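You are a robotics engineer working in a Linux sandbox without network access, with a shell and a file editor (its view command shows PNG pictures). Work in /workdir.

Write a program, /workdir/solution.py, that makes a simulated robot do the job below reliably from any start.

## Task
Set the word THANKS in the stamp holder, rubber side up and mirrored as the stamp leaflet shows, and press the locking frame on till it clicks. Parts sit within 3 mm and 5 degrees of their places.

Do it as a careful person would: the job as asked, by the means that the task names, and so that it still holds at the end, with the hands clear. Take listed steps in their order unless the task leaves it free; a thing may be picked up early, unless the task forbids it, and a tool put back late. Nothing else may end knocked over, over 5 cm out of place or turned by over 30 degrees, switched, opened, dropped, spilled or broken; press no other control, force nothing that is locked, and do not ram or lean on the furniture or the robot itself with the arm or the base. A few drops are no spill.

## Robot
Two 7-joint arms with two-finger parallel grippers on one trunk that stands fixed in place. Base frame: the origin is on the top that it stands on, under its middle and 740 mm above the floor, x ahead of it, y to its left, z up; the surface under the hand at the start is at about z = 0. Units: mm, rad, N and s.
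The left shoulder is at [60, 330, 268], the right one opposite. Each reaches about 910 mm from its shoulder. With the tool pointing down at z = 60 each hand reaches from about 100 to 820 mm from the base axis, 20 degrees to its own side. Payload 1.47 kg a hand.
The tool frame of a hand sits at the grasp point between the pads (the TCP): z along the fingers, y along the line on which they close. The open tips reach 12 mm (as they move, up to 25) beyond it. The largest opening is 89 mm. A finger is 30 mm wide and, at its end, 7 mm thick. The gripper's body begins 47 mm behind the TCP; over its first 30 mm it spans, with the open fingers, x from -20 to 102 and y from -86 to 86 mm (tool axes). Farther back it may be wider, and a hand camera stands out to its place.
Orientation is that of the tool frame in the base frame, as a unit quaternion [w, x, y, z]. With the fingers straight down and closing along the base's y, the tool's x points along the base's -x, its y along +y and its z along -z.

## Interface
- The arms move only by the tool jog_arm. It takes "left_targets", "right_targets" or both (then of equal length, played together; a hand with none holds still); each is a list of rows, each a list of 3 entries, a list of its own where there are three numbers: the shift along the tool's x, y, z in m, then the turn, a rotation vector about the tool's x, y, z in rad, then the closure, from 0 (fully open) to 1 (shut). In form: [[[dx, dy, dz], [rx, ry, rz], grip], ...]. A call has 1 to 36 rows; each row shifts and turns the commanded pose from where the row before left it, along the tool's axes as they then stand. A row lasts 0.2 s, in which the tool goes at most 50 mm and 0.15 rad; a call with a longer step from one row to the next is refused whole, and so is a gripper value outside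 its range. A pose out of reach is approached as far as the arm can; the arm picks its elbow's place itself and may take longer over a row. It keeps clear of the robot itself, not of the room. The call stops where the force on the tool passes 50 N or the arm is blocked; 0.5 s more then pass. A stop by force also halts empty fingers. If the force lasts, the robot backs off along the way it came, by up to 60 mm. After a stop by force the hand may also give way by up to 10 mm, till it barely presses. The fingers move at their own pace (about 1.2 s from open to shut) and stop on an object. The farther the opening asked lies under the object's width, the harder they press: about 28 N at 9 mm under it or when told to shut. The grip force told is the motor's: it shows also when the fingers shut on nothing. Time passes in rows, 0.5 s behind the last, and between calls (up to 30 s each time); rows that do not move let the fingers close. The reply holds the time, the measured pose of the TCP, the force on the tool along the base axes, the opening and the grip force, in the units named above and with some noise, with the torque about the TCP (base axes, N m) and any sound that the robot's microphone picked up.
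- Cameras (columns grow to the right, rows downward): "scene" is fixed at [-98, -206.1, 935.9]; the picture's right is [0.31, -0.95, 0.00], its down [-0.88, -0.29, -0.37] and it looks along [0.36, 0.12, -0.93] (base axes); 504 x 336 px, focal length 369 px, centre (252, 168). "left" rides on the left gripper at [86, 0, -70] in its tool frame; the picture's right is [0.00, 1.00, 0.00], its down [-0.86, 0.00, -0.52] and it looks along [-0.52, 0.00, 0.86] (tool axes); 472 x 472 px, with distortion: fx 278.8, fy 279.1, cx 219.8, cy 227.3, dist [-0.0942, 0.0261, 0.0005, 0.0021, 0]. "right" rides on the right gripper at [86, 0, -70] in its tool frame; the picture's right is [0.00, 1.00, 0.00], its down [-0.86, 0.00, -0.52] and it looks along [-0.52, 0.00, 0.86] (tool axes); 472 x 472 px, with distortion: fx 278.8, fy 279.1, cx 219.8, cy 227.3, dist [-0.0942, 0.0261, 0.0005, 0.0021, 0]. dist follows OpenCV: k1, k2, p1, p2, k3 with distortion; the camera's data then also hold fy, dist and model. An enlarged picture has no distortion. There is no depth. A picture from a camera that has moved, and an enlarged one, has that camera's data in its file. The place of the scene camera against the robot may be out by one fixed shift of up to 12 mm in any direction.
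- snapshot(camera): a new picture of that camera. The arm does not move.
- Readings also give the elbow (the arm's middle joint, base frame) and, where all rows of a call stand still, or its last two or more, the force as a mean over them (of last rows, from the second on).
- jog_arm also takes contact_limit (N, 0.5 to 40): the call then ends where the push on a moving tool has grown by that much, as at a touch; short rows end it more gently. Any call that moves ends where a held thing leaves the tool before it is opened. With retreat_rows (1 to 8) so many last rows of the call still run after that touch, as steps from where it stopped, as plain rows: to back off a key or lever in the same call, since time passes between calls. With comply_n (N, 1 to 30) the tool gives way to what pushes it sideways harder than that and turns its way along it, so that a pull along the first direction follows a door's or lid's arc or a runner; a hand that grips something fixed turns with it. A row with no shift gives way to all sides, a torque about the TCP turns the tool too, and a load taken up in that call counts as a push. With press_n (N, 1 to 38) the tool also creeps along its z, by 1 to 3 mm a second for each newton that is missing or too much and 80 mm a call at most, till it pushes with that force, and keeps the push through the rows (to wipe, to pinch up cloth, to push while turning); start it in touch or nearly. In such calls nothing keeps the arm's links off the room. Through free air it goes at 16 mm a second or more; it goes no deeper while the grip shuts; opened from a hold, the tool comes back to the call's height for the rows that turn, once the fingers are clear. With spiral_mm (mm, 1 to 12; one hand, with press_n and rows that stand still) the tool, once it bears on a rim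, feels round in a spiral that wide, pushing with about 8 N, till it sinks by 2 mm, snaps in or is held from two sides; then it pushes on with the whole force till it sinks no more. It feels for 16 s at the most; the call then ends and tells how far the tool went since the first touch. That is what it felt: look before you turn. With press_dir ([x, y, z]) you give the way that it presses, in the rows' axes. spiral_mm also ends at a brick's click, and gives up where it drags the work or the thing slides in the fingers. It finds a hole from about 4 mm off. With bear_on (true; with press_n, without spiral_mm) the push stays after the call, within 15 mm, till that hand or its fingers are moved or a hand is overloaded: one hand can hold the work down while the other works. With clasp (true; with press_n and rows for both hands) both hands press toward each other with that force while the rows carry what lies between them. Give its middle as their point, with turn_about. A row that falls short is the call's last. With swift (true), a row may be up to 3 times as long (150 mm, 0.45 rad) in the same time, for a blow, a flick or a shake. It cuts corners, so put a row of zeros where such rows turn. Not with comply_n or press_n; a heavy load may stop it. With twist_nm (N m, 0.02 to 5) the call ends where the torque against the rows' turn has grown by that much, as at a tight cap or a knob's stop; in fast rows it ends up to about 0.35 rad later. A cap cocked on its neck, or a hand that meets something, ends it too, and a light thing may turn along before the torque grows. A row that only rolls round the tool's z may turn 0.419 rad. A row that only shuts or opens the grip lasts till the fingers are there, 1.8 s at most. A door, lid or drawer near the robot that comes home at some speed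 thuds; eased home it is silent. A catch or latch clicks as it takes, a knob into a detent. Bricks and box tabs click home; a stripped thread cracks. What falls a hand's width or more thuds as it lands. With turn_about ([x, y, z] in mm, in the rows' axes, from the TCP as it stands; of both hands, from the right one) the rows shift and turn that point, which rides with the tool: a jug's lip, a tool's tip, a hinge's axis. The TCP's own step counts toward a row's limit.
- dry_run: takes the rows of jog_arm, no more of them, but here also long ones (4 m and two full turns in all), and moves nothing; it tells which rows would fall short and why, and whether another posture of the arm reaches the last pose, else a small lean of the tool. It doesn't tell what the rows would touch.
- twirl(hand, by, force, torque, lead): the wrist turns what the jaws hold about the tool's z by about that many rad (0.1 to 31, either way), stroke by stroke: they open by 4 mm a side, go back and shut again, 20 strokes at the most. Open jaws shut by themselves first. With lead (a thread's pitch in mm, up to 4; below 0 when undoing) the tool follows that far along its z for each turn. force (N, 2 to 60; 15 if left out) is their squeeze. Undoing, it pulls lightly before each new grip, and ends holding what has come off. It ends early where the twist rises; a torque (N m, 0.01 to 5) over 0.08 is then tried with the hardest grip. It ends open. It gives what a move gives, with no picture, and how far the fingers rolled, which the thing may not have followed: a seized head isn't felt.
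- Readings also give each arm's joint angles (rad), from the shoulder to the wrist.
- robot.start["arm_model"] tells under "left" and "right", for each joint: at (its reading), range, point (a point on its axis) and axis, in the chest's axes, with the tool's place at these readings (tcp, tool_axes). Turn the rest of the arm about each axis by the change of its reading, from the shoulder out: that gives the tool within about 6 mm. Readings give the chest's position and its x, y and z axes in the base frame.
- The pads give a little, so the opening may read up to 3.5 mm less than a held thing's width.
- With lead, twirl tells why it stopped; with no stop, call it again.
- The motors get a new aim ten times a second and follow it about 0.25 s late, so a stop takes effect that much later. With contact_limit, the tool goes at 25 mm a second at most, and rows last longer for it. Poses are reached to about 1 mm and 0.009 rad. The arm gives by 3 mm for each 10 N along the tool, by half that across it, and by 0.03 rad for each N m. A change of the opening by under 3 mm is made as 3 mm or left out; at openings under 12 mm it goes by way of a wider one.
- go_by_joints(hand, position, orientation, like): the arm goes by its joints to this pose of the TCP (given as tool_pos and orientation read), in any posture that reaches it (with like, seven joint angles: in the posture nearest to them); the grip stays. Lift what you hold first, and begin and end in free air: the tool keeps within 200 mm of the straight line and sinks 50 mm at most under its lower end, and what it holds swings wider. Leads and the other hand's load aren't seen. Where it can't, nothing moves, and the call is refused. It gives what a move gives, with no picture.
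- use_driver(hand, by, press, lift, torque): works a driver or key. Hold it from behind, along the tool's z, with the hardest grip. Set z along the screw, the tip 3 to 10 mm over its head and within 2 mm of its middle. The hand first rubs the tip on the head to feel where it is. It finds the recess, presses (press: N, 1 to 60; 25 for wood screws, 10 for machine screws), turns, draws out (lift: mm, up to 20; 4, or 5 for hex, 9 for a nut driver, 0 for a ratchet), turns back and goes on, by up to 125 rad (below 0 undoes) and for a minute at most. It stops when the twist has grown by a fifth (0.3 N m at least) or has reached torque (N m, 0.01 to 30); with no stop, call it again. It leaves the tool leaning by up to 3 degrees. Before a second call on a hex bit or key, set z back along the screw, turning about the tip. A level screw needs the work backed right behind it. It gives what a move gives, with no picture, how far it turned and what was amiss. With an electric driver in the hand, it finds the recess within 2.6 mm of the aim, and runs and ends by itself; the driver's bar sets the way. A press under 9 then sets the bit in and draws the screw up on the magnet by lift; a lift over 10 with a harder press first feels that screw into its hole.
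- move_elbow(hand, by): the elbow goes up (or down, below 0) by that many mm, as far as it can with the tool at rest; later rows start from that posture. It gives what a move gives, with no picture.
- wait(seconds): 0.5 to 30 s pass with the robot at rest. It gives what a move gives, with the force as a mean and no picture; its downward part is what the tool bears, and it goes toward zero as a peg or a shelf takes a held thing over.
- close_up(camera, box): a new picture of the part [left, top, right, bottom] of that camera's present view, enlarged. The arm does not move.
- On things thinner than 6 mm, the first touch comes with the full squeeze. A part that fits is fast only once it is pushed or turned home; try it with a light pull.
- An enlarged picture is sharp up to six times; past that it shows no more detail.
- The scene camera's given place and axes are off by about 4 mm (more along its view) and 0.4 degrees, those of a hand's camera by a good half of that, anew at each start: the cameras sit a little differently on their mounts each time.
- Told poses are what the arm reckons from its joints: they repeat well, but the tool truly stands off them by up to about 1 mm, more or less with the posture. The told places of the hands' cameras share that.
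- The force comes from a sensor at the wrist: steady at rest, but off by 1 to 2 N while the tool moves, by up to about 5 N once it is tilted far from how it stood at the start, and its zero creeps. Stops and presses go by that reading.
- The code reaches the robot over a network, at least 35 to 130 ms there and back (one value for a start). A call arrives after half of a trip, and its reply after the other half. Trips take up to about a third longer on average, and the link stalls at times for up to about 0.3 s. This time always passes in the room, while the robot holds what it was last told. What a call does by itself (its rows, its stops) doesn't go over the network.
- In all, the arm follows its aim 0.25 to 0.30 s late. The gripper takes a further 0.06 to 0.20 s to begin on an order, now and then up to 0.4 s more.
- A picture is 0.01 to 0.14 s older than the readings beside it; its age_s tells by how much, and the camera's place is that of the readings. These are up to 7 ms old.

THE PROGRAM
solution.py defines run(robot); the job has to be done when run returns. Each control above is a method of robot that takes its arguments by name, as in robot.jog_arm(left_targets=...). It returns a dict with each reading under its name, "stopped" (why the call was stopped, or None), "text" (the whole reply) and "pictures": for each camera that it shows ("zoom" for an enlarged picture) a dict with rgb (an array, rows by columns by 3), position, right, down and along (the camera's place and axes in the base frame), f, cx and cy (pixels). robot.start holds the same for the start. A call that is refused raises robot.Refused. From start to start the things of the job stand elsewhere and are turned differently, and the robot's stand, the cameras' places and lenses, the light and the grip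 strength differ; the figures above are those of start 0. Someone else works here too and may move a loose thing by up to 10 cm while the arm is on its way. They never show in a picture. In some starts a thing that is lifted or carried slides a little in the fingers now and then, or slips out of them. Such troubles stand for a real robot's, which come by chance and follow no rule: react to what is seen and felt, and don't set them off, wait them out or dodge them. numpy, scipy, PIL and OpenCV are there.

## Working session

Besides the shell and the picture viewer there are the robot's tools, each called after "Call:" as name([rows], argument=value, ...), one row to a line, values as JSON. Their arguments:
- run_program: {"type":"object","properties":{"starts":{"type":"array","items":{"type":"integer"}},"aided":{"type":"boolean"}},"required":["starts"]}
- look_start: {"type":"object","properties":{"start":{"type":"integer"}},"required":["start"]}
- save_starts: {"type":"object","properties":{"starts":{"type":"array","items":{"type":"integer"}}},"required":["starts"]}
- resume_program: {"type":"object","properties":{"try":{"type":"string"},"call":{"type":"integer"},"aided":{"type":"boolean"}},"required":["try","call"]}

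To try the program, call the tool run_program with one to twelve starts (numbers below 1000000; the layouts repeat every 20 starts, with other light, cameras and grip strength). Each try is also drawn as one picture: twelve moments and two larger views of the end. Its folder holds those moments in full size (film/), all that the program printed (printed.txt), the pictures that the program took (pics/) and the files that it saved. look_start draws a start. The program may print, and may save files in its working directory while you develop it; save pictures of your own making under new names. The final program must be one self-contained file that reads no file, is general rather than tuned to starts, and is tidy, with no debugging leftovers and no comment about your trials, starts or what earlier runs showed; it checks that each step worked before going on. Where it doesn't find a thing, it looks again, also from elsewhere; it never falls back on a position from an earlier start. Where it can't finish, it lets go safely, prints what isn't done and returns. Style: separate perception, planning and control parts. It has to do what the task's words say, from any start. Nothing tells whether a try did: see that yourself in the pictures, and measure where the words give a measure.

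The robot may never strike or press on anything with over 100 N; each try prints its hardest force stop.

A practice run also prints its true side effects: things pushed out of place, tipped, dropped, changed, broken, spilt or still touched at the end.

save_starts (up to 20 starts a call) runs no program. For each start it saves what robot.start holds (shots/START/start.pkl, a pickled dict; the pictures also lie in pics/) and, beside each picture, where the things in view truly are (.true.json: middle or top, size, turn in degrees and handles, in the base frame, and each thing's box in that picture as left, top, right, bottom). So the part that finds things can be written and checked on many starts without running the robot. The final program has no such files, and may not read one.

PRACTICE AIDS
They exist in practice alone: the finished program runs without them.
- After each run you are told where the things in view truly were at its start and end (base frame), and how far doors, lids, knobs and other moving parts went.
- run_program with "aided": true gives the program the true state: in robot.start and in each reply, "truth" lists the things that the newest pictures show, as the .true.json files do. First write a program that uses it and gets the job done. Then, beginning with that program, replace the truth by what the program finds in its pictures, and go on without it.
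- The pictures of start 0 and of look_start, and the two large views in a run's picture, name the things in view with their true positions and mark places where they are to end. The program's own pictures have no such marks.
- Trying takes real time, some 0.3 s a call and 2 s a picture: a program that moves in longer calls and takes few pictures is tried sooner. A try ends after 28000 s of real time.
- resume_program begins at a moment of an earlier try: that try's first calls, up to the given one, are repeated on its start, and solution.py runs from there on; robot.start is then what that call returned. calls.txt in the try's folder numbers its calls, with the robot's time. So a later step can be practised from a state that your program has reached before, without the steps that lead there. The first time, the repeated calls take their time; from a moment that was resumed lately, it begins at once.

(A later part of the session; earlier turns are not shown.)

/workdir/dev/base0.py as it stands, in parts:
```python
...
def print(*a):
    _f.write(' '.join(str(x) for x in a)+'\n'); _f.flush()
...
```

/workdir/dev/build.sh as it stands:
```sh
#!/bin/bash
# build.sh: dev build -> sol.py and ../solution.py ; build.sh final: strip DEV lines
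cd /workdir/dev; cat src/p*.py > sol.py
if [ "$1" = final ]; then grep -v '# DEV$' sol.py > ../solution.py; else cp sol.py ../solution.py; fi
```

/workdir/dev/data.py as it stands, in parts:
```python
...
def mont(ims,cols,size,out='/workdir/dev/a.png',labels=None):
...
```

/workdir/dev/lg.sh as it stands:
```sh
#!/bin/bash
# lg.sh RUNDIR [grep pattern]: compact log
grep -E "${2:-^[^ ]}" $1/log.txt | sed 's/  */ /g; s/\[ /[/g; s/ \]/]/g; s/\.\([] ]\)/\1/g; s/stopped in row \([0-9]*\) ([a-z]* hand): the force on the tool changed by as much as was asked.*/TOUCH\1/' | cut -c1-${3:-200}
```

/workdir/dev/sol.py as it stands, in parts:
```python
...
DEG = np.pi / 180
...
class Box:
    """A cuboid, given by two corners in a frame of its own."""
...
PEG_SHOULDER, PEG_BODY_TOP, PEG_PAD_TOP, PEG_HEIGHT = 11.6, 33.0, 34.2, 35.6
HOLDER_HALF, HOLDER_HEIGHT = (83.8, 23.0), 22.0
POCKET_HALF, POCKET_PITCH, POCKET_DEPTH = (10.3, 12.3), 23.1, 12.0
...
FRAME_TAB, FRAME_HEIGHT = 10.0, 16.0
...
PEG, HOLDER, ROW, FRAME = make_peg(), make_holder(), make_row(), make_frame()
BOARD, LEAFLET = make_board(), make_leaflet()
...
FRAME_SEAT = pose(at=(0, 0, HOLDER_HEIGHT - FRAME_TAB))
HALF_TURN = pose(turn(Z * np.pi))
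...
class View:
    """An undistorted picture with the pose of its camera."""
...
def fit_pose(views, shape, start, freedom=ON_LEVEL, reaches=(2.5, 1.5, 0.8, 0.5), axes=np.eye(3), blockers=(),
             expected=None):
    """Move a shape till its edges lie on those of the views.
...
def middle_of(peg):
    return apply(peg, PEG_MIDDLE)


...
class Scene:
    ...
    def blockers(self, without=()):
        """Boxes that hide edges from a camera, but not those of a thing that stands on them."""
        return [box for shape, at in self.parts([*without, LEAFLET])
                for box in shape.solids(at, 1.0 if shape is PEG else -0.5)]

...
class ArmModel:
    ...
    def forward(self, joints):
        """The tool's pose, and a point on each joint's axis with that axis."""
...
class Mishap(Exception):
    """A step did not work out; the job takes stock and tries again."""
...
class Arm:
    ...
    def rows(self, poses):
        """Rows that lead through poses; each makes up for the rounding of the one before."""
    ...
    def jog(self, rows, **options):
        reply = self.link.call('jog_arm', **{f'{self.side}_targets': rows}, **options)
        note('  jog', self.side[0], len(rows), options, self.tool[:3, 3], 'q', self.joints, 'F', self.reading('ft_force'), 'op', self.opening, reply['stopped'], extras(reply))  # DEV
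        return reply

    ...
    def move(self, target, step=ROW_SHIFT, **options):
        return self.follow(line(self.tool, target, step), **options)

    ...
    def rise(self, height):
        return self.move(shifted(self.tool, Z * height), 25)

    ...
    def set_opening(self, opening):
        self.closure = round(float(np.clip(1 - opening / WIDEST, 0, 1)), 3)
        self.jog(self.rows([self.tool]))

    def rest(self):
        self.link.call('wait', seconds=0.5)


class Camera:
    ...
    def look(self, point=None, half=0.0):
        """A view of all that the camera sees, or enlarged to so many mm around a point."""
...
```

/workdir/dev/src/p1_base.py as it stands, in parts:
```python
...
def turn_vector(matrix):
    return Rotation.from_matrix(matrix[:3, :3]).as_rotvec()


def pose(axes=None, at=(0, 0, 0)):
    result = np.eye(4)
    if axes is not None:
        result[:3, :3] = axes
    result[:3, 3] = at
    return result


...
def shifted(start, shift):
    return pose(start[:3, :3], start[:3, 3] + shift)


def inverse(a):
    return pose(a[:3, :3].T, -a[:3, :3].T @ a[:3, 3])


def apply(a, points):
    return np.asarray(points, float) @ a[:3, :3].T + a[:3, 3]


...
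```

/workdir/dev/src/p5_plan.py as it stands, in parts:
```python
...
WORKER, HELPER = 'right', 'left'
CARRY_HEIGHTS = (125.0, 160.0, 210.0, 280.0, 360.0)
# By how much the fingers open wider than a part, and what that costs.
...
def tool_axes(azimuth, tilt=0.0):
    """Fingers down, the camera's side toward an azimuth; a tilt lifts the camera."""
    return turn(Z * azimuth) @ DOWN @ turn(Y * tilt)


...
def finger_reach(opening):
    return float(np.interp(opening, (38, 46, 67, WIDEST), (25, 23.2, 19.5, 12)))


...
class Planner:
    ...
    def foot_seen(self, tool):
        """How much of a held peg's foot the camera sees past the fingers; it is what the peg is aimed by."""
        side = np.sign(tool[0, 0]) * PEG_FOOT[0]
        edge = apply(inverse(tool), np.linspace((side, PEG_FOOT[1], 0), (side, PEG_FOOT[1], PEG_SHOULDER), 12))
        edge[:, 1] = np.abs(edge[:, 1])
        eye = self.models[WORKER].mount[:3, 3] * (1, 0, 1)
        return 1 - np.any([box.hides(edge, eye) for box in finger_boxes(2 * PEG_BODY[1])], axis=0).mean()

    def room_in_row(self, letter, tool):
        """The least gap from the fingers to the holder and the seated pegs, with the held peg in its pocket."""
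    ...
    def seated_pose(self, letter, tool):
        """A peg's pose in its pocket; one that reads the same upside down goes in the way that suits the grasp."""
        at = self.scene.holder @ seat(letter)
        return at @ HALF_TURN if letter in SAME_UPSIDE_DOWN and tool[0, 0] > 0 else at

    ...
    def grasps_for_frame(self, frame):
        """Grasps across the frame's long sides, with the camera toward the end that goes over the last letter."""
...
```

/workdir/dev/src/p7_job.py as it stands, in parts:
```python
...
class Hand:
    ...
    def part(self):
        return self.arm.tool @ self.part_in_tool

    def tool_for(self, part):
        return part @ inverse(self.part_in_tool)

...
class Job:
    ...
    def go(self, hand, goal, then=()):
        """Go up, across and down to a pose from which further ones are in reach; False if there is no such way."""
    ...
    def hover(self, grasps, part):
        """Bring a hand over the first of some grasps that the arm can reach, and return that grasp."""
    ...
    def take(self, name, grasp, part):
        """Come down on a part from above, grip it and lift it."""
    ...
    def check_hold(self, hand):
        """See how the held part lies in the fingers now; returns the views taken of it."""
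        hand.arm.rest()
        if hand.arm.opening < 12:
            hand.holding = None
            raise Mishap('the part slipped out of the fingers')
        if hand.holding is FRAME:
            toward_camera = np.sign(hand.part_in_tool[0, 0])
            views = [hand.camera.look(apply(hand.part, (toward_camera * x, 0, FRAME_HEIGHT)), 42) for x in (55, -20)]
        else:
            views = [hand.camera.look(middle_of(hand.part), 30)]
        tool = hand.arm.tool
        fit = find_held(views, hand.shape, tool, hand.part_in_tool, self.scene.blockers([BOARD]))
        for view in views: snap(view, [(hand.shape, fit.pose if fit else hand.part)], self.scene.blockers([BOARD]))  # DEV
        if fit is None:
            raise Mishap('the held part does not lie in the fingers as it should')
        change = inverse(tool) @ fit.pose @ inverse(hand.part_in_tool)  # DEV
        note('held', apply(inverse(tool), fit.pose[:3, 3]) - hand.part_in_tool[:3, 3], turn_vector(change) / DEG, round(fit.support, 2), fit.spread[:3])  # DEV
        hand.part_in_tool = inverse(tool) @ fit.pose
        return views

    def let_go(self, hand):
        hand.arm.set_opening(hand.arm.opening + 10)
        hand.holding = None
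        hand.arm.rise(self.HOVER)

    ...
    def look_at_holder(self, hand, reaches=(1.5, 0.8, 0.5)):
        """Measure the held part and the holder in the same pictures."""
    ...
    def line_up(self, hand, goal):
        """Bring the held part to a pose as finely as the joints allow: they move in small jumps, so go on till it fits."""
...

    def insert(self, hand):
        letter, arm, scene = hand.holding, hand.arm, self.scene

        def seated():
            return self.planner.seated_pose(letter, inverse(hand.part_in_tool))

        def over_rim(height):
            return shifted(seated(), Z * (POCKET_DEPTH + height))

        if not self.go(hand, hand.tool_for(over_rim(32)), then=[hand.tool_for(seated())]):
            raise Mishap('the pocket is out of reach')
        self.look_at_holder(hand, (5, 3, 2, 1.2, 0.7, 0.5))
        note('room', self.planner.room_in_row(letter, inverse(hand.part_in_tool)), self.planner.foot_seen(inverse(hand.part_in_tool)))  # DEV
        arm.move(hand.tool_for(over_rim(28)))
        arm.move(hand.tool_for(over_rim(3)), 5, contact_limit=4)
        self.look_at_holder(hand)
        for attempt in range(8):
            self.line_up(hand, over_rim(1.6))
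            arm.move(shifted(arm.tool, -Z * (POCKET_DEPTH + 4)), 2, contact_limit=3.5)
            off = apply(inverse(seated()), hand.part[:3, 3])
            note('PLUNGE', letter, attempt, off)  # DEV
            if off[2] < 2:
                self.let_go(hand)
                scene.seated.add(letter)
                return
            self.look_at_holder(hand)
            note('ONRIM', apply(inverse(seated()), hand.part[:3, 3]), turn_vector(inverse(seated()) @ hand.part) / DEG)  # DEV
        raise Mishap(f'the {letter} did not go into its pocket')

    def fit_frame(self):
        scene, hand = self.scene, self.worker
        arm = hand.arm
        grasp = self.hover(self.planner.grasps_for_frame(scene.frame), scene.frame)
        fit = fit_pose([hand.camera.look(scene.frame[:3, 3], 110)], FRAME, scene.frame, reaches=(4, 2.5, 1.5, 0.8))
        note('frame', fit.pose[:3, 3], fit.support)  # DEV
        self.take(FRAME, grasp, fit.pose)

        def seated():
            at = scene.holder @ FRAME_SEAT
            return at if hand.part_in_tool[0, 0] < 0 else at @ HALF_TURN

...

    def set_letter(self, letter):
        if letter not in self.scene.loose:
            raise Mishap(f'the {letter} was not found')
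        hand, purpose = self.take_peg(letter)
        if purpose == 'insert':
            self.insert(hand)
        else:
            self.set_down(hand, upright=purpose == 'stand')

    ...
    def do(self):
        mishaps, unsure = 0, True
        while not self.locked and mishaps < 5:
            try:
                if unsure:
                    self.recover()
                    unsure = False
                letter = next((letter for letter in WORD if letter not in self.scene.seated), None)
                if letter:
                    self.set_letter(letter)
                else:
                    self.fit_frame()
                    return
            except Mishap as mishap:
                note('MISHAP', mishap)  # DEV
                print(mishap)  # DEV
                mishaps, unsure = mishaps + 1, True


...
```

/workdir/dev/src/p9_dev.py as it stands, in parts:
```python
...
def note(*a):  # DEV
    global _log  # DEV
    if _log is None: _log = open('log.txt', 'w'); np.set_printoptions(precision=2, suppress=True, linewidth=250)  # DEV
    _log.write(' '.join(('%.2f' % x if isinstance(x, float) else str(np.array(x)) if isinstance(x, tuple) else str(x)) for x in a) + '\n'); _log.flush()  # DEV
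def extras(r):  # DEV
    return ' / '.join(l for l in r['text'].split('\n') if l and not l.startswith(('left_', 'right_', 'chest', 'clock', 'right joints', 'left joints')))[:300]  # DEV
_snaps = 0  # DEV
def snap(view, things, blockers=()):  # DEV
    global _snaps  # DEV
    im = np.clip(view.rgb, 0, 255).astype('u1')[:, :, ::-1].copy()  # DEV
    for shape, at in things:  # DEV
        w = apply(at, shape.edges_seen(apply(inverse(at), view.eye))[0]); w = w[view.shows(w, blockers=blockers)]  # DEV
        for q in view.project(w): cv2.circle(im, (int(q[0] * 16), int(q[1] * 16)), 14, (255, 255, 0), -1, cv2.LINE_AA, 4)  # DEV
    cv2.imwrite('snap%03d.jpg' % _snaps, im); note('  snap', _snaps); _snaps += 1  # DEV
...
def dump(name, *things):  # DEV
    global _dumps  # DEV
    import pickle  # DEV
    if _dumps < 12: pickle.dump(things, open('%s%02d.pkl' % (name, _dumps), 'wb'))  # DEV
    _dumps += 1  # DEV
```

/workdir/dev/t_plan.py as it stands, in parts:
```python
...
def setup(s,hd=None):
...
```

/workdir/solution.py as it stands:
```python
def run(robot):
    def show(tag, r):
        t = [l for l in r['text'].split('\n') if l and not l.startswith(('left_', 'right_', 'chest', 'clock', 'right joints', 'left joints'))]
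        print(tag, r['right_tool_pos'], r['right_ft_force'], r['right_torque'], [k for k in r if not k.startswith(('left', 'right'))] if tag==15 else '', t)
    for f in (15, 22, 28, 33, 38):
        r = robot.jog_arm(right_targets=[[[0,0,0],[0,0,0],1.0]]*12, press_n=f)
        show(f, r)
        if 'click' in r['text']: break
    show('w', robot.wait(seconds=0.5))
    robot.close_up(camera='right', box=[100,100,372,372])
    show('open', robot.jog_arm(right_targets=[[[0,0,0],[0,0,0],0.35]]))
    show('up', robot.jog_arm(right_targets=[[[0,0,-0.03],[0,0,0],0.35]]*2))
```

```bash
cd /workdir/dev
python - <<'E'
p='src/p7_job.py'; s=open(p).read()
a=s.index("    def insert(self"); b=s.index("    def set_letter")
s=s[:a]+'''    def insert(self, hand):
        """Lower the held peg into its pocket and let go of it."""
        letter, arm, scene = hand.holding, hand.arm, self.scene

        def seated():
            return self.planner.seated_pose(letter, inverse(hand.part_in_tool))

        def over_rim(height):
            return shifted(seated(), Z * (POCKET_DEPTH + height))

        if not self.go(hand, hand.tool_for(over_rim(32)), then=[hand.tool_for(seated())]):
            raise Mishap('the pocket is out of reach')
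        self.look_at_holder(hand, (5, 3, 2, 1.2, 0.7, 0.5))
        note('room', self.planner.room_in_row(letter, inverse(hand.part_in_tool)), self.planner.foot_seen(inverse(hand.part_in_tool)))  # DEV
        arm.move(hand.tool_for(over_rim(28)))
        arm.move(hand.tool_for(over_rim(3)), 5, contact_limit=4)
        self.look_at_holder(hand)
        for attempt in range(8):
            self.line_up(hand, over_rim(1.6))
            arm.move(shifted(arm.tool, -Z * (POCKET_DEPTH + 4)), 2, contact_limit=3.5)
            off = apply(inverse(seated()), hand.part[:3, 3])
            note('PLUNGE', letter, attempt, off)  # DEV
            if off[2] < POCKET_DEPTH / 2:
                self.let_go(hand)
                scene.seated.add(letter)
                arm.rest(); dump('seat', pack(hand.camera.look(apply(scene.holder, (0, 0, HOLDER_HEIGHT)), 100)), pack(hand.camera.look(middle_of(seated()), 35)), vars(scene), letter)  # DEV
                return
            self.look_at_holder(hand)
            note('ONRIM', apply(inverse(seated()), hand.part[:3, 3]), turn_vector(inverse(seated()) @ hand.part) / DEG)  # DEV
        raise Mishap(f'the {letter} did not go into its pocket')

    def lay_frame_on(self):
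        scene, hand = self.scene, self.worker
        arm = hand.arm
        grasp = self.hover(self.planner.grasps_for_frame(scene.frame), scene.frame)
        fit = fit_pose([hand.camera.look(scene.frame[:3, 3], 110)], FRAME, scene.frame, reaches=(4, 2.5, 1.5, 0.8))
        note('frame', fit.pose[:3, 3], fit.support)  # DEV
        self.take(FRAME, grasp, fit.pose)

        def seated():
            at = scene.holder @ FRAME_SEAT
            return at if hand.part_in_tool[0, 0] < 0 else at @ HALF_TURN

        def over_pegs(height):
            return shifted(seated(), Z * (PEG_BODY_TOP - POCKET_DEPTH + height))

        self.go(hand, hand.tool_for(over_pegs(20)))
        arm.move(hand.tool_for(over_pegs(6)), 4, contact_limit=4)
        self.look_at_holder(hand, (2.5, 1.5, 0.8, 0.5))
        for attempt in range(8):
            self.line_up(hand, over_pegs(4))
            arm.move(shifted(arm.tool, -Z * 28), 2, contact_limit=4)
            off = apply(inverse(seated()), hand.part[:3, 3])
            note('PLUNGE frame', attempt, off)  # DEV
            if off[2] < 4:
                break
            self.look_at_holder(hand)
            note('ONRIM', apply(inverse(seated()), hand.part[:3, 3]), turn_vector(inverse(seated()) @ hand.part) / DEG)  # DEV
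        scene.frame = hand.part
        self.let_go(hand)

    def press_frame(self):
        """Press on both long sides of the frame with the fingertips till it clicks."""
        scene, arm = self.scene, self.worker.arm
        tool = scene.holder @ FRAME_SEAT @ pose(tool_axes(np.pi), (0, 0, FRAME_HEIGHT + finger_reach(PRESS_OPENING)))
        arm.set_opening(PRESS_OPENING)
        arm.move(shifted(tool, Z * 28))
        arm.rest(); dump('frameon', pack(self.worker.camera.look(apply(scene.holder, (0, 0, HOLDER_HEIGHT)), 110)), vars(scene))  # DEV
        arm.move(shifted(tool, -Z * 2), 3, contact_limit=4)
        note('TOUCH frame', apply(inverse(tool), arm.tool[:3, 3]))  # DEV
        for force in (24, 28, 33, 38):
            reply = arm.jog(arm.rows([arm.tool] * 8), press_n=force)
            note('PRESS', force, apply(inverse(tool), arm.tool[:3, 3]), extras(reply))  # DEV
            if 'heard' in reply['text']:
                self.locked = True
                break
        arm.rise(28)
        arm.rest(); dump('frameon', pack(self.worker.camera.look(apply(scene.holder, (0, 0, HOLDER_HEIGHT)), 110)), vars(scene))  # DEV
        arm.rise(self.HOVER)

'''+s[b:]
s=s.replace("""                    self.fit_frame()
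                    return""","""                    self.lay_frame_on()
                    self.press_frame()
                    return""")
s=s.replace("""        for view in views: snap(view, [(hand.shape, fit.pose if fit else hand.part)], self.scene.blockers([BOARD]))  # DEV
""","""        for view in views: snap(view, [(hand.shape, fit.pose if fit else hand.part)], self.scene.blockers([BOARD]))  # DEV
        dump('held', [pack(v) for v in views], 'F' if hand.holding is FRAME else hand.holding, tool, hand.part_in_tool, vars(self.scene), fit and fit.pose)  # DEV
""")
open(p,'w').write(s)
p='src/p5_plan.py'; s=open(p).read()
s=s.replace("CARRY_HEIGHTS = (","PRESS_OPENING = 25.0\nCARRY_HEIGHTS = (")
open(p,'w').write(s)
p='src/p9_dev.py'; s=open(p).read()
s=s.replace("if _dumps < 12: pickle.dump(things, open('%s%02d.pkl'","if _dumps < 120: pickle.dump(things, open('%s%03d.pkl'")
s=s.replace("""if l and not l.startswith(('left_', 'right_', 'chest', 'clock', 'right joints', 'left joints')))[:300]""","""if l and not l.startswith(('left_', 'right_', 'chest', 'clock', 'right joints', 'left joints', 'stopped in row')))[:300]""")
s+='''def pack(view):  # DEV
    return dict(png=cv2.imencode('.png', np.clip(view.rgb + 0.5, 0, 255).astype('u1'))[1], told=view.told, pose=view.pose, f=view.f, centre=view.centre, blockers=[(b.half, b.pose) for b in view.blockers])  # DEV
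def unpack(d):  # DEV
    v = View(dict(right=d['told'][:3, 0], down=d['told'][:3, 1], along=d['told'][:3, 2], position=d['told'][:3, 3], f=d['f'], cx=d['centre'][0] + 0.5, cy=d['centre'][1] + 0.5, rgb=cv2.imdecode(d['png'], 1)), blockers=[Box(-h, h, at) for h, at in d['blockers']])  # DEV
    v.pose = d['pose']; return v  # DEV
'''
open(p,'w').write(s)
E
./build.sh; python -c "import sol"; df -h /workdir | tail -1; du -sh ../runs
```

```text
/dev/vda        252G  1.8G   80G   3% /
405M	../runs
```

Call:
run_program(starts=[2,3,7,8,9,11,14,19], aided=true)

```text
start 2: the program ran to its end; ended at 568 s after 538 calls; force stops 0; side effects: none; picture: runs/018_start2/film.png
truly, at the start (base frame, mm): pink letter peg middle [238.0, 131.0, 28.0], turned -51.0 degrees; yellow letter peg middle [424.0, -136.0, 28.0], turned 131.0 degrees; green letter peg middle [174.0, -141.0, 11.0], turned -112.0 degrees; blue letter peg middle [240.0, 27.0, 28.0], turned -30.0 degrees; orange letter peg middle [177.0, -7.0, 10.0], turned -78.0 degrees; purple letter peg middle [223.0, -95.0, 28.0], turned -51.0 degrees; locking frame middle [395.0, 0.0, 18.0], turned -88.0 degrees; stamp leaflet middle [567.0, -59.0, 133.0], turned -91.0 degrees; stamp holder middle [309.0, 0.0, 21.0], turned -90.0 degrees; stamp project board middle [327.0, 0.0, 14.0], turned -90.0 degrees
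truly, at the end (base frame, mm): pink letter peg middle [310.0, -57.0, 38.0], turned -90.0 degrees; yellow letter peg middle [309.0, -34.0, 38.0], turned -90.0 degrees; green letter peg middle [309.0, -11.0, 38.0], turned -90.0 degrees; blue letter peg middle [310.0, 12.0, 38.0], turned -90.0 degrees; orange letter peg middle [310.0, 35.0, 38.0], turned -90.0 degrees; purple letter peg middle [310.0, 59.0, 38.0], turned -91.0 degrees; locking frame middle [309.0, 1.0, 30.0], turned -90.0 degrees; stamp holder middle [309.0, 1.0, 21.0], turned -90.0 degrees; stamp project board middle [327.0, 0.0, 14.0], turned -90.0 degrees; stamp leaflet middle [567.0, -59.0, 133.0], turned -91.0 degrees
the fingers shut to 31.9 mm

start 3: the program ran to its end; ended at 853 s after 772 calls; force stops 0; side effects: none; picture: runs/018_start3/film.png
truly, at the start (base frame, mm): pink letter peg middle [177.0, 207.0, 10.0], turned -80.0 degrees; yellow letter peg middle [414.0, -144.0, 28.0], turned 13.0 degrees; green letter peg middle [304.0, -137.0, 28.0], turned -114.0 degrees; blue letter peg middle [349.0, 121.0, 28.0], turned 144.0 degrees; orange letter peg middle [252.0, -87.0, 28.0], turned -74.0 degrees; purple letter peg middle [223.0, -40.0, 28.0], turned 132.0 degrees; locking frame middle [395.0, 0.0, 18.0], turned -88.0 degrees; stamp leaflet middle [567.0, 1.0, 133.0], turned -90.0 degrees; stamp holder middle [309.0, 0.0, 21.0], turned -90.0 degrees; stamp project board middle [327.0, 0.0, 14.0], turned -90.0 degrees
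truly, at the end (base frame, mm): pink letter peg middle [310.0, -62.0, 42.0], turned -90.0 degrees; yellow letter peg middle [310.0, -32.0, 38.0], turned -90.0 degrees; green letter peg middle [310.0, -9.0, 38.0], turned -90.0 degrees; blue letter peg middle [310.0, 14.0, 38.0], turned 90.0 degrees; orange letter peg middle [310.0, 37.0, 38.0], turned -90.0 degrees; purple letter peg middle [310.0, 61.0, 38.0], turned 90.0 degrees; locking frame middle [309.0, 4.0, 41.0], turned -90.0 degrees; stamp holder middle [310.0, 3.0, 21.0], turned -90.0 degrees; stamp project board middle [327.0, 0.0, 14.0], turned -90.0 degrees; stamp leaflet middle [567.0, 1.0, 133.0], turned -90.0 degrees
no grasp was found for the T

start 7: the program ran to its end; ended at 50 s after 47 calls; force stops 0; side effects: pressed on leaflet ledge lower with the arm or base; picture: runs/018_start7/film.png
truly, at the start (base frame, mm): pink letter peg middle [270.0, 173.0, 28.0], turned -62.0 degrees; yellow letter peg middle [333.0, -173.0, 28.0], turned 109.0 degrees; green letter peg middle [70.0, 63.0, 11.0], turned -105.0 degrees; blue letter peg middle [129.0, 152.0, 28.0], turned 24.0 degrees; orange letter peg middle [65.0, -51.0, 11.0], turned 132.0 degrees; purple letter peg middle [142.0, -110.0, 28.0], turned -14.0 degrees; locking frame middle [305.0, -29.0, 18.0], turned -108.0 degrees; stamp leaflet middle [489.0, -46.0, 133.0], turned -87.0 degrees; stamp holder middle [209.0, 0.0, 21.0], turned -90.0 degrees; stamp project board middle [227.0, 0.0, 14.0], turned -90.0 degrees; purple scrapbook album middle [517.0, 575.0, 48.0], turned -95.0 degrees; grey scrapbook album middle [517.0, 575.0, 16.0], turned -87.0 degrees
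truly, at the end (base frame, mm): pink letter peg middle [270.0, 173.0, 28.0], turned -62.0 degrees; yellow letter peg middle [333.0, -173.0, 28.0], turned 109.0 degrees; green letter peg middle [70.0, 63.0, 11.0], turned -105.0 degrees; blue letter peg middle [129.0, 152.0, 28.0], turned 24.0 degrees; orange letter peg middle [65.0, -51.0, 11.0], turned 132.0 degrees; purple letter peg middle [142.0, -110.0, 28.0], turned -14.0 degrees; locking frame middle [305.0, -29.0, 18.0], turned -108.0 degrees; stamp leaflet middle [489.0, -46.0, 133.0], turned -87.0 degrees; stamp holder middle [209.0, 0.0, 21.0], turned -90.0 degrees; stamp project board middle [227.0, 0.0, 14.0], turned -90.0 degrees; purple scrapbook album middle [517.0, 575.0, 48.0], turned -95.0 degrees; grey scrapbook album middle [517.0, 575.0, 16.0], turned -87.0 degrees
the right arm was stopped on its way: stopped (right hand): the arm was blocked; the commanded pose is now the measured one
the right arm was stopped on its way: stopped (right hand): the arm was blocked; the commanded pose is now the measured one
the right arm was stopped on its way: stopped (right hand): the arm was blocked (hand on something outside); the commanded pose is now the measured one
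the right arm was stopped on its way: stopped (right hand): the arm was blocked (hand on something outside); the commanded pose is now the measured one
the right arm was stopped on its way: stopped (right hand): the arm was blocked; the commanded pose is now the measured one

start 8: the program ran to its end; ended at 799 s after 736 calls; force stops 0; side effects: none; picture: runs/018_start8/film.png
truly, at the start (base frame, mm): pink letter peg middle [217.0, 92.0, 28.0], turned 82.0 degrees; yellow letter peg middle [347.0, -319.0, 18.0], turned -150.0 degrees; green letter peg middle [324.0, 89.0, 28.0], turned 147.0 degrees; blue letter peg middle [170.0, -85.0, 10.0], turned -92.0 degrees; orange letter peg middle [168.0, -158.0, 11.0], turned 98.0 degrees; purple letter peg middle [249.0, -19.0, 28.0], turned -160.0 degrees; locking frame middle [383.0, -40.0, 18.0], turned 91.0 degrees; stamp leaflet middle [567.0, -53.0, 133.0], turned -92.0 degrees; stamp holder middle [309.0, -50.0, 21.0], turned -90.0 degrees; stamp project board middle [327.0, -50.0, 14.0], turned -90.0 degrees
truly, at the end (base frame, mm): pink letter peg middle [310.0, -111.0, 38.0], turned -91.0 degrees; yellow letter peg middle [310.0, -88.0, 38.0], turned -91.0 degrees; green letter peg middle [311.0, -65.0, 38.0], turned -91.0 degrees; blue letter peg middle [311.0, -41.0, 38.0], turned -90.0 degrees; orange letter peg middle [311.0, -18.0, 38.0], turned -91.0 degrees; purple letter peg middle [311.0, 5.0, 38.0], turned -90.0 degrees; locking frame middle [311.0, -53.0, 30.0], turned 89.0 degrees; stamp holder middle [311.0, -53.0, 21.0], turned -90.0 degrees; stamp project board middle [327.0, -50.0, 14.0], turned -90.0 degrees; stamp leaflet middle [567.0, -53.0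, 133.0], turned -92.0 degrees; purple scrapbook album middle [617.0, 525.0, 48.0], turned -95.0 degrees
the right arm was stopped on its way: stopped in row 1 (right hand): the held thing left the tool; the commanded pose is now the measured one

start 9: the program ran to its end; ended at 48 s after 47 calls; force stops 1, the hardest at 50 N; side effects: none; picture: runs/018_start9/film.png
truly, at the start (base frame, mm): pink letter peg middle [139.0, -46.0, 28.0], turned 12.0 degrees; yellow letter peg middle [297.0, -122.0, 28.0], turned -125.0 degrees; green letter peg middle [142.0, 157.0, 28.0], turned -11.0 degrees; blue letter peg middle [58.0, -98.0, 10.0], turned 30.0 degrees; orange letter peg middle [205.0, 143.0, 28.0], turned 149.0 degrees; purple letter peg middle [126.0, 10.0, 28.0], turned -152.0 degrees; locking frame middle [295.0, 0.0, 18.0], turned -88.0 degrees; stamp leaflet middle [482.0, -91.0, 133.0], turned -92.0 degrees; stamp holder middle [209.0, 0.0, 21.0], turned -90.0 degrees; stamp project board middle [227.0, 0.0, 14.0], turned -90.0 degrees
truly, at the end (base frame, mm): pink letter peg middle [139.0, -46.0, 28.0], turned 12.0 degrees; yellow letter peg middle [297.0, -122.0, 28.0], turned -125.0 degrees; green letter peg middle [142.0, 157.0, 28.0], turned -11.0 degrees; blue letter peg middle [58.0, -98.0, 10.0], turned 30.0 degrees; orange letter peg middle [205.0, 143.0, 28.0], turned 149.0 degrees; purple letter peg middle [126.0, 10.0, 28.0], turned -152.0 degrees; locking frame middle [295.0, 0.0, 18.0], turned -88.0 degrees; stamp leaflet middle [482.0, -91.0, 133.0], turned -92.0 degrees; stamp holder middle [209.0, 0.0, 21.0], turned -90.0 degrees; stamp project board middle [227.0, 0.0, 14.0], turned -90.0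 degrees; purple scrapbook album middle [517.0, 575.0, 48.0], turned -95.0 degrees; grey scrapbook album middle [517.0, 575.0, 16.0], turned -87.0 degrees
the right arm was stopped on its way: stopped (right hand): the arm was blocked (hand on something outside); the commanded pose is now the measured one
the right arm was stopped on its way: stopped (right hand): the force on the tool passed its limit at 50 N (the readings are from after the stop); the commanded pose is now the measured one
the right arm was stopped on its way: stopped (right hand): the arm was blocked; the commanded pose is now the measured one
the right arm was stopped on its way: stopped (right hand): the arm was blocked; the commanded pose is now the measured one
the right arm was stopped on its way: stopped (right hand): the arm was blocked; the commanded pose is now the measured one

start 11: the program ran to its end; ended at 52 s after 47 calls; force stops 2, the hardest at 50 N; side effects: none; picture: runs/018_start11/film.png
truly, at the start (base frame, mm): pink letter peg middle [206.0, 192.0, 28.0], turned 14.0 degrees; yellow letter peg middle [288.0, -112.0, 28.0], turned -58.0 degrees; green letter peg middle [73.0, 144.0, 11.0], turned -37.0 degrees; blue letter peg middle [263.0, 174.0, 28.0], turned 105.0 degrees; orange letter peg middle [60.0, 102.0, 11.0], turned 117.0 degrees; locking frame middle [295.0, 50.0, 18.0], turned -88.0 degrees; stamp leaflet middle [475.0, 34.0, 133.0], turned -87.0 degrees; stamp holder middle [209.0, 50.0, 21.0], turned -90.0 degrees; stamp project board middle [227.0, 50.0, 14.0], turned -90.0 degrees; purple scrapbook album middle [517.0, 625.0, 48.0], turned -95.0 degrees; grey scrapbook album middle [517.0, 625.0, 16.0], turned -87.0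 degrees
truly, at the end (base frame, mm): pink letter peg middle [206.0, 192.0, 28.0], turned 14.0 degrees; yellow letter peg middle [288.0, -112.0, 28.0], turned -58.0 degrees; green letter peg middle [73.0, 144.0, 11.0], turned -37.0 degrees; blue letter peg middle [263.0, 174.0, 28.0], turned 105.0 degrees; orange letter peg middle [60.0, 102.0, 11.0], turned 117.0 degrees; purple letter peg middle [77.0, -5.0, 10.0], turned -163.0 degrees; locking frame middle [295.0, 50.0, 18.0], turned -88.0 degrees; stamp leaflet middle [475.0, 34.0, 133.0], turned -87.0 degrees; stamp holder middle [209.0, 50.0, 21.0], turned -90.0 degrees; stamp project board middle [227.0, 50.0, 14.0], turned -90.0 degrees; purple scrapbook album middle [517.0, 625.0, 48.0], turned -95.0 degrees; grey scrapbook album middle [517.0, 625.0, 16.0], turned -87.0 degrees
the right arm was stopped on its way: stopped (right hand): the force on the tool passed its limit at 50 N (the readings are from after the stop); the commanded pose is now the measured one
the right arm was stopped on its way: stopped (right hand): the force on the tool passed its limit at 50 N (the readings are from after the stop); the commanded pose is now the measured one
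the right arm was stopped on its way: stopped (right hand): the arm was blocked; the commanded pose is now the measured one
the right arm was stopped on its way: stopped (right hand): the arm was blocked; the commanded pose is now the measured one
the right arm was stopped on its way: stopped (right hand): the arm was blocked; the commanded pose is now the measured one

start 14: the program ran to its end; ended at 47 s after 47 calls; force stops 3, the hardest at 50 N; side effects: none; picture: runs/018_start14/film.png
truly, at the start (base frame, mm): pink letter peg middle [88.0, 233.0, 10.0], turned -166.0 degrees; yellow letter peg middle [308.0, -75.0, 28.0], turned -50.0 degrees; green letter peg middle [153.0, -124.0, 28.0], turned 33.0 degrees; blue letter peg middle [196.0, 202.0, 28.0], turned -100.0 degrees; orange letter peg middle [153.0, -27.0, 28.0], turned -117.0 degrees; purple letter peg middle [78.0, -50.0, 11.0], turned -67.0 degrees; locking frame middle [295.0, 50.0, 18.0], turned -88.0 degrees; stamp leaflet middle [474.0, 60.0, 133.0], turned -88.0 degrees; stamp holder middle [209.0, 50.0, 21.0], turned -90.0 degrees; stamp project board middle [227.0, 50.0, 14.0], turned -90.0 degrees
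truly, at the end (base frame, mm): pink letter peg middle [88.0, 233.0, 10.0], turned -166.0 degrees; yellow letter peg middle [308.0, -75.0, 28.0], turned -50.0 degrees; green letter peg middle [153.0, -124.0, 28.0], turned 33.0 degrees; blue letter peg middle [196.0, 202.0, 28.0], turned -100.0 degrees; orange letter peg middle [153.0, -27.0, 28.0], turned -117.0 degrees; purple letter peg middle [78.0, -50.0, 11.0], turned -67.0 degrees; locking frame middle [295.0, 50.0, 18.0], turned -88.0 degrees; stamp leaflet middle [474.0, 60.0, 133.0], turned -88.0 degrees; stamp holder middle [209.0, 50.0, 21.0], turned -90.0 degrees; stamp project board middle [227.0, 50.0, 14.0], turned -90.0 degrees; purple scrapbook album middle [517.0, 625.0, 48.0], turned -95.0 degrees; grey scrapbook album middle [517.0, 625.0, 16.0], turned -87.0 degrees
the right arm was stopped on its way: stopped (right hand): the arm was blocked; the commanded pose is now the measured one
the right arm was stopped on its way: stopped (right hand): the force on the tool passed its limit at 50 N (the readings are from after the stop); the commanded pose is now the measured one
the right arm was stopped on its way: stopped (right hand): the force on the tool passed its limit at 50 N (the readings are from after the stop); the commanded pose is now the measured one
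the right arm was stopped on its way: stopped (right hand): the force on the tool passed its limit at 50 N (the readings are from after the stop); the commanded pose is now the measured one
the right arm was stopped on its way: stopped (right hand): the arm was blocked; the commanded pose is now the measured one

start 19: the program crashed; ended at 990 s after 884 calls; force stops 0; side effects: ws frame is still touched; picture: runs/018_start19/film.png
truly, at the start (base frame, mm): pink letter peg middle [262.0, 147.0, 28.0], turned 83.0 degrees; yellow letter peg middle [416.0, -192.0, 28.0], turned -97.0 degrees; green letter peg middle [322.0, -139.0, 28.0], turned -87.0 degrees; blue letter peg middle [299.0, 131.0, 28.0], turned -3.0 degrees; orange letter peg middle [232.0, 75.0, 28.0], turned -164.0 degrees; purple letter peg middle [256.0, -164.0, 28.0], turned -161.0 degrees; locking frame middle [395.0, 0.0, 18.0], turned -88.0 degrees; stamp holder middle [309.0, 0.0, 21.0], turned -90.0 degrees; stamp project board middle [327.0, 0.0, 14.0], turned -90.0 degrees; stamp leaflet middle [584.0, 31.0, 133.0], turned -85.0 degrees
truly, at the end (base frame, mm): pink letter peg middle [311.0, -64.0, 38.0], turned -91.0 degrees; yellow letter peg middle [311.0, -41.0, 38.0], turned -91.0 degrees; green letter peg middle [311.0, -17.0, 38.0], turned -91.0 degrees; blue letter peg middle [312.0, 6.0, 38.0], turned -91.0 degrees; orange letter peg middle [312.0, 28.0, 38.0], turned -91.0 degrees; purple letter peg middle [313.0, 52.0, 38.0], turned -90.0 degrees; locking frame middle [311.0, -3.0, 100.0], turned -91.0 degrees; stamp holder middle [311.0, -6.0, 21.0], turned -91.0 degrees; stamp project board middle [327.0, 0.0, 14.0], turned -90.0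 degrees; stamp leaflet middle [584.0, 31.0, 133.0], turned -85.0 degrees
the S did not go into its pocket
the S did not go into its pocket
the holder is no longer where it was
Traceback (most recent call last):
  File "solution.py", line 1759, in run
    Job(robot).do()
    ~~~~~~~~~~~~~^^
  File "solution.py", line 1743, in do
    self.recover()
    ~~~~~~~~~~~~^^
  File "solution.py", line 1733, in recover
    self.set_down(hand, upright=stands(hand.part))
    ~~~~~~~~~~~~~^^^^^^^^^^^^^^^^^^^^^^^^^^^^^^^^^
  File "solution.py", line 1554, in set_down
    for place in itertools.islice(self.planner.places(letter, grasp, upright), 12):
                 ~~~~~~~~~~~~~~~~^^^^^^^^^^^^^^^^^^^^^^^^^^^^^^^^^^^^^^^^^^^^^^^^^
  File "solution.py", line 1117, in places
    retakes = [pose(tool_axes(spin * DEG), (4.5 * np.cos(spin * DEG), 0, 48)) for spin in self.pocket_spins(letter)]
                                                                                          ~~~~~~~~~~~~~~~~~^^^^^^^^
  File "solution.py", line 1053, in pocket_spins
    return (0, 180) if letter in SAME_UPSIDE_DOWN else (180,)
                       ^^^^^^^^^^^^^^^^^^^^^^^^^^
TypeError: 'in <string>' requires string as left operand, not Shape
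```

```bash
cd /workdir/dev; for s in 7 14; do ./lg.sh ../runs/018_start$s . 190 | head -14; done
```

```text
 swing l [269.7 500.3 329.3] q [-0.71 -0.72 0.02 2.36 0.02 1.5 -2.27] [-0.04 0 0.02 0 0.02 0 -0.02] None 
 jog r 1 {} [370.3 -127.1 332.6] q [1.08 -0.41 -0.4 2.1 -0.16 1.42 -2.41] F [0.0, -0.1, 0.1] op 88.80 None 
 swing r [302.4 -57.7 389.6] q [0.67 -0.26 -0 1.84 0.25 1.7 -2.5] [0.01 -0 -0 0 -0 -0 0.01] None 
found holder [210.33 0.43 10] -90.34 0.92
found frame [306.28 -29.45 10] -108.13 0.90
 jog r 1 {} [302.5 -58 390] q [0.67 -0.26 -0 1.84 0.25 1.7 -2.5] F [0.4, 0.7, 0.8] op 88.80 None 
 swing r [311.7 -39.3 359.8] q [0.68 -0.18 0.01 1.85 0.26 1.65 -2.53] [-0.12 -0.48 0.01 -0.12 -0.06 0.31 0.13] stopped (right hand): the arm was blocked; the commanded pose is now the measur
MISHAP the right arm was stopped on its way: stopped (right hand): the arm was blocked; the commanded pose is now the measured one
 jog r 1 {} [311.5 -39.5 360.4] q [0.68 -0.18 0.01 1.85 0.26 1.65 -2.53] F [0.2, 0.6, 0.4] op 88.80 None stops so far: 1
 swing r [302.7 -58 390.4] q [0.67 -0.26 -0 1.84 0.25 1.71 -2.5] [0.01 -0 -0 0 -0 0 0] None stops so far: 1
found holder [210.61 0.62 10] -90.34 0.92
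found frame [306.4 -29.34 10] -108.14 0.85
 jog r 1 {} [302.7 -57.8 390.4] q [0.67 -0.26 -0 1.84 0.25 1.71 -2.5] F [0.4, 0.7, 0.2] op 88.80 None stops so far: 1
 swing r [310.7 -38.8 359.5] q [0.68 -0.18 0.01 1.85 0.26 1.65 -2.53] [-0.12 -0.47 0.01 -0.12 -0.06 0.31 0.13] stopped (right hand): the arm was blocked; the commanded pose is now the measur
 swing l [269.7 500.2 329.8] q [-0.62 -0.72 -0.04 2.36 -0.03 1.5 -2.22] [0.06 0 -0.04 -0 -0.02 0 0.03] None the left wrist leant on something, up to 43 N / head pan, tilt: [-0.075, 1.208]
 jog r 1 {} [381.7 -86.3 359.7] q [0.82 -0.25 -0.14 1.92 -0.04 1.47 -2.46] F [0.1, 0.1, -0.1] op 88.80 None head pan, tilt: [-0.075, 1.208]
 swing r [302.8 -57 390.3] q [0.68 -0.26 -0.01 1.84 0.25 1.7 -2.5] [0.01 -0 -0 0 -0 -0 0] None head pan, tilt: [-0.075, 1.208]
found holder [209.81 46.74 10] -89.88 1.00
found frame [295.58 46.85 10] -87.89 0.88
 jog r 1 {} [303.2 -57.1 390.4] q [0.68 -0.25 -0.01 1.84 0.25 1.71 -2.5] F [0.2, -0.6, -0.3] op 88.80 None head pan, tilt: [-0.075, 1.208]
 swing r [309.7 -22.9 359.5] q [0.7 -0.14 0.02 1.81 0.26 1.65 -2.53] [-0.18 -0.56 0.02 0.03 -0.06 0.26 0.09] stopped (right hand): the arm was blocked; the commanded pose is now the measured
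MISHAP the right arm was stopped on its way: stopped (right hand): the arm was blocked; the commanded pose is now the measured one
 jog r 1 {} [310.3 -23.6 360.3] q [0.7 -0.14 0.02 1.82 0.26 1.65 -2.53] F [1.3, -0.5, 0.1] op 88.80 None the right wrist leant on something, up to 7 N / head pan, tilt: [-0.075, 1.208] / sto
 swing r [303.9 -57.4 390.3] q [0.67 -0.25 -0 1.84 0.25 1.71 -2.5] [0 0 -0 -0 -0 0 0] None the right wrist leant on something, up to 10 N / head pan, tilt: [-0.075, 1.208] / stops so far: 1
found holder [209.86 46.97 10] -89.87 1.00
found frame [295.59 47.13 10] -87.87 0.87
 jog r 1 {} [303.8 -57 390.1] q [0.67 -0.25 -0 1.83 0.25 1.71 -2.5] F [0.5, 0.0, -0.2] op 88.80 None head pan, tilt: [-0.075, 1.208] / stops so far: 1
 swing r [310.1 -35.2 362.6] q [0.68 -0.17 0.01 1.83 0.26 1.66 -2.52] [-0.2 -0.59 0.01 0.04 -0.06 0.27 0.1] stopped (right hand): the force on the tool passed its limit at 50 N (the readings
```

View /workdir/runs/018_start14/film.png

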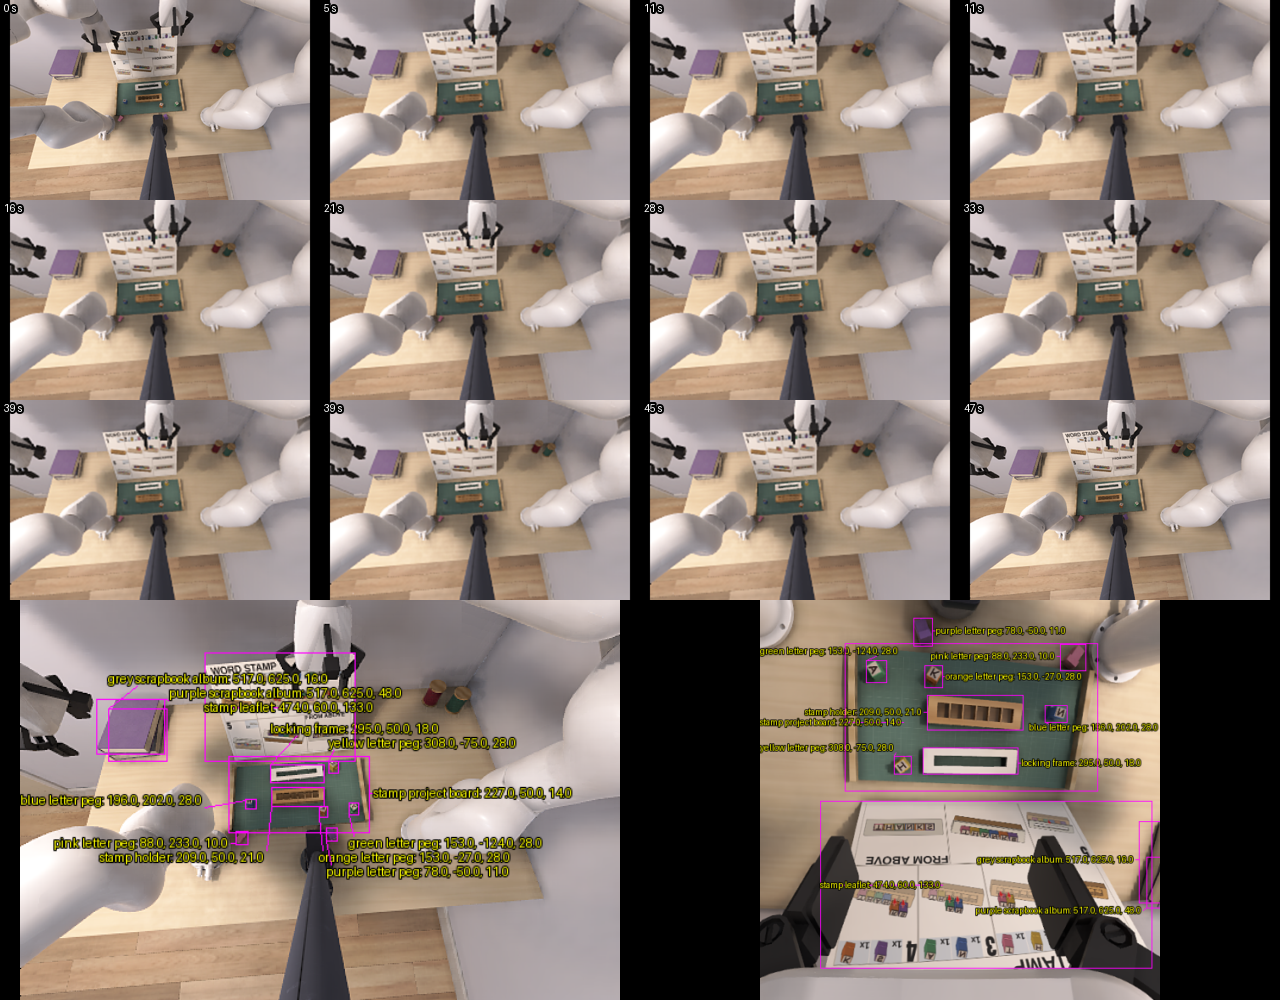

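```bash
cd /workdir/dev; ls ../runs/018_start14/film; cat ../runs/018_start14/calls.txt | head -12 | tr '\n' ';'; python - <<'E'
from data import *
import glob
fs=sorted(glob.glob('/workdir/runs/018_start7/film/*'))
ims=[cv2.imread(f)[:,:,::-1] for f in ['/workdir/shots/7/pics/000_scene.png',fs[3],fs[4],fs[6]]]
mont(ims,2,640)
E
python - <<'E'
from t_plan import *
sc,P,st=setup(7); m=P.models['right']
np.set_printoptions(precision=2)
a=np.array([0.67,-0.26,0,1.84,0.25,1.7,-2.5]); b=np.array([0.80,0.30,0,1.97,0.32,1.34,-2.66])
for q in np.linspace(a,b,5): t,p,_=m.forward(q); print(t[:3,3],t[:3,2],p[4],p[6])
print(st['left_tool_pos'],st['right_tool_pos'],st['pictures']['scene']['position'])
E
```

```text
00_0s.png
01_5s.png
02_11s.png
03_11s.png
04_16s.png
05_21s.png
06_28s.png
07_33s.png
08_39s.png
09_39s.png
10_45s.png
11_47s.png
1 2.7 s go_by_joints;2 2.7 s dry_run;3 3.6 s jog_arm;4 5.0 s go_by_joints;5 5.0 s dry_run;6 6.1 s wait;7 6.2 s close_up;8 8.8 s close_up;9 10.6 s close_up;10 11.4 s jog_arm;11 12.6 s go_by_joints;12 13.4 s jog_arm;[302.98 -56.98 392.  ] [-0.26  0.11 -0.96] [ 309.75 -132.06  639.01] [341.99 -72.96 535.75]
[314.7  -27.75 330.81] [-0.33  0.06 -0.94] [340.81 -92.18 579.53] [364.59 -37.34 471.73]
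[317.38  -5.18 264.77] [-0.4   0.02 -0.92] [361.53 -57.32 513.82] [377.24  -7.76 402.06]
[311.29   9.4  195.68] [-0.46 -0.03 -0.89] [371.99 -28.86 443.77] [380.12  14.42 328.63]
[297.03  14.88 125.46] [-0.51 -0.09 -0.85] [372.64  -7.97 371.33] [373.73  28.04 253.45]
[382.0, 261.3, 307.4] [370.3, -127.1, 332.7] [-60.2   5.2 992.6]
```

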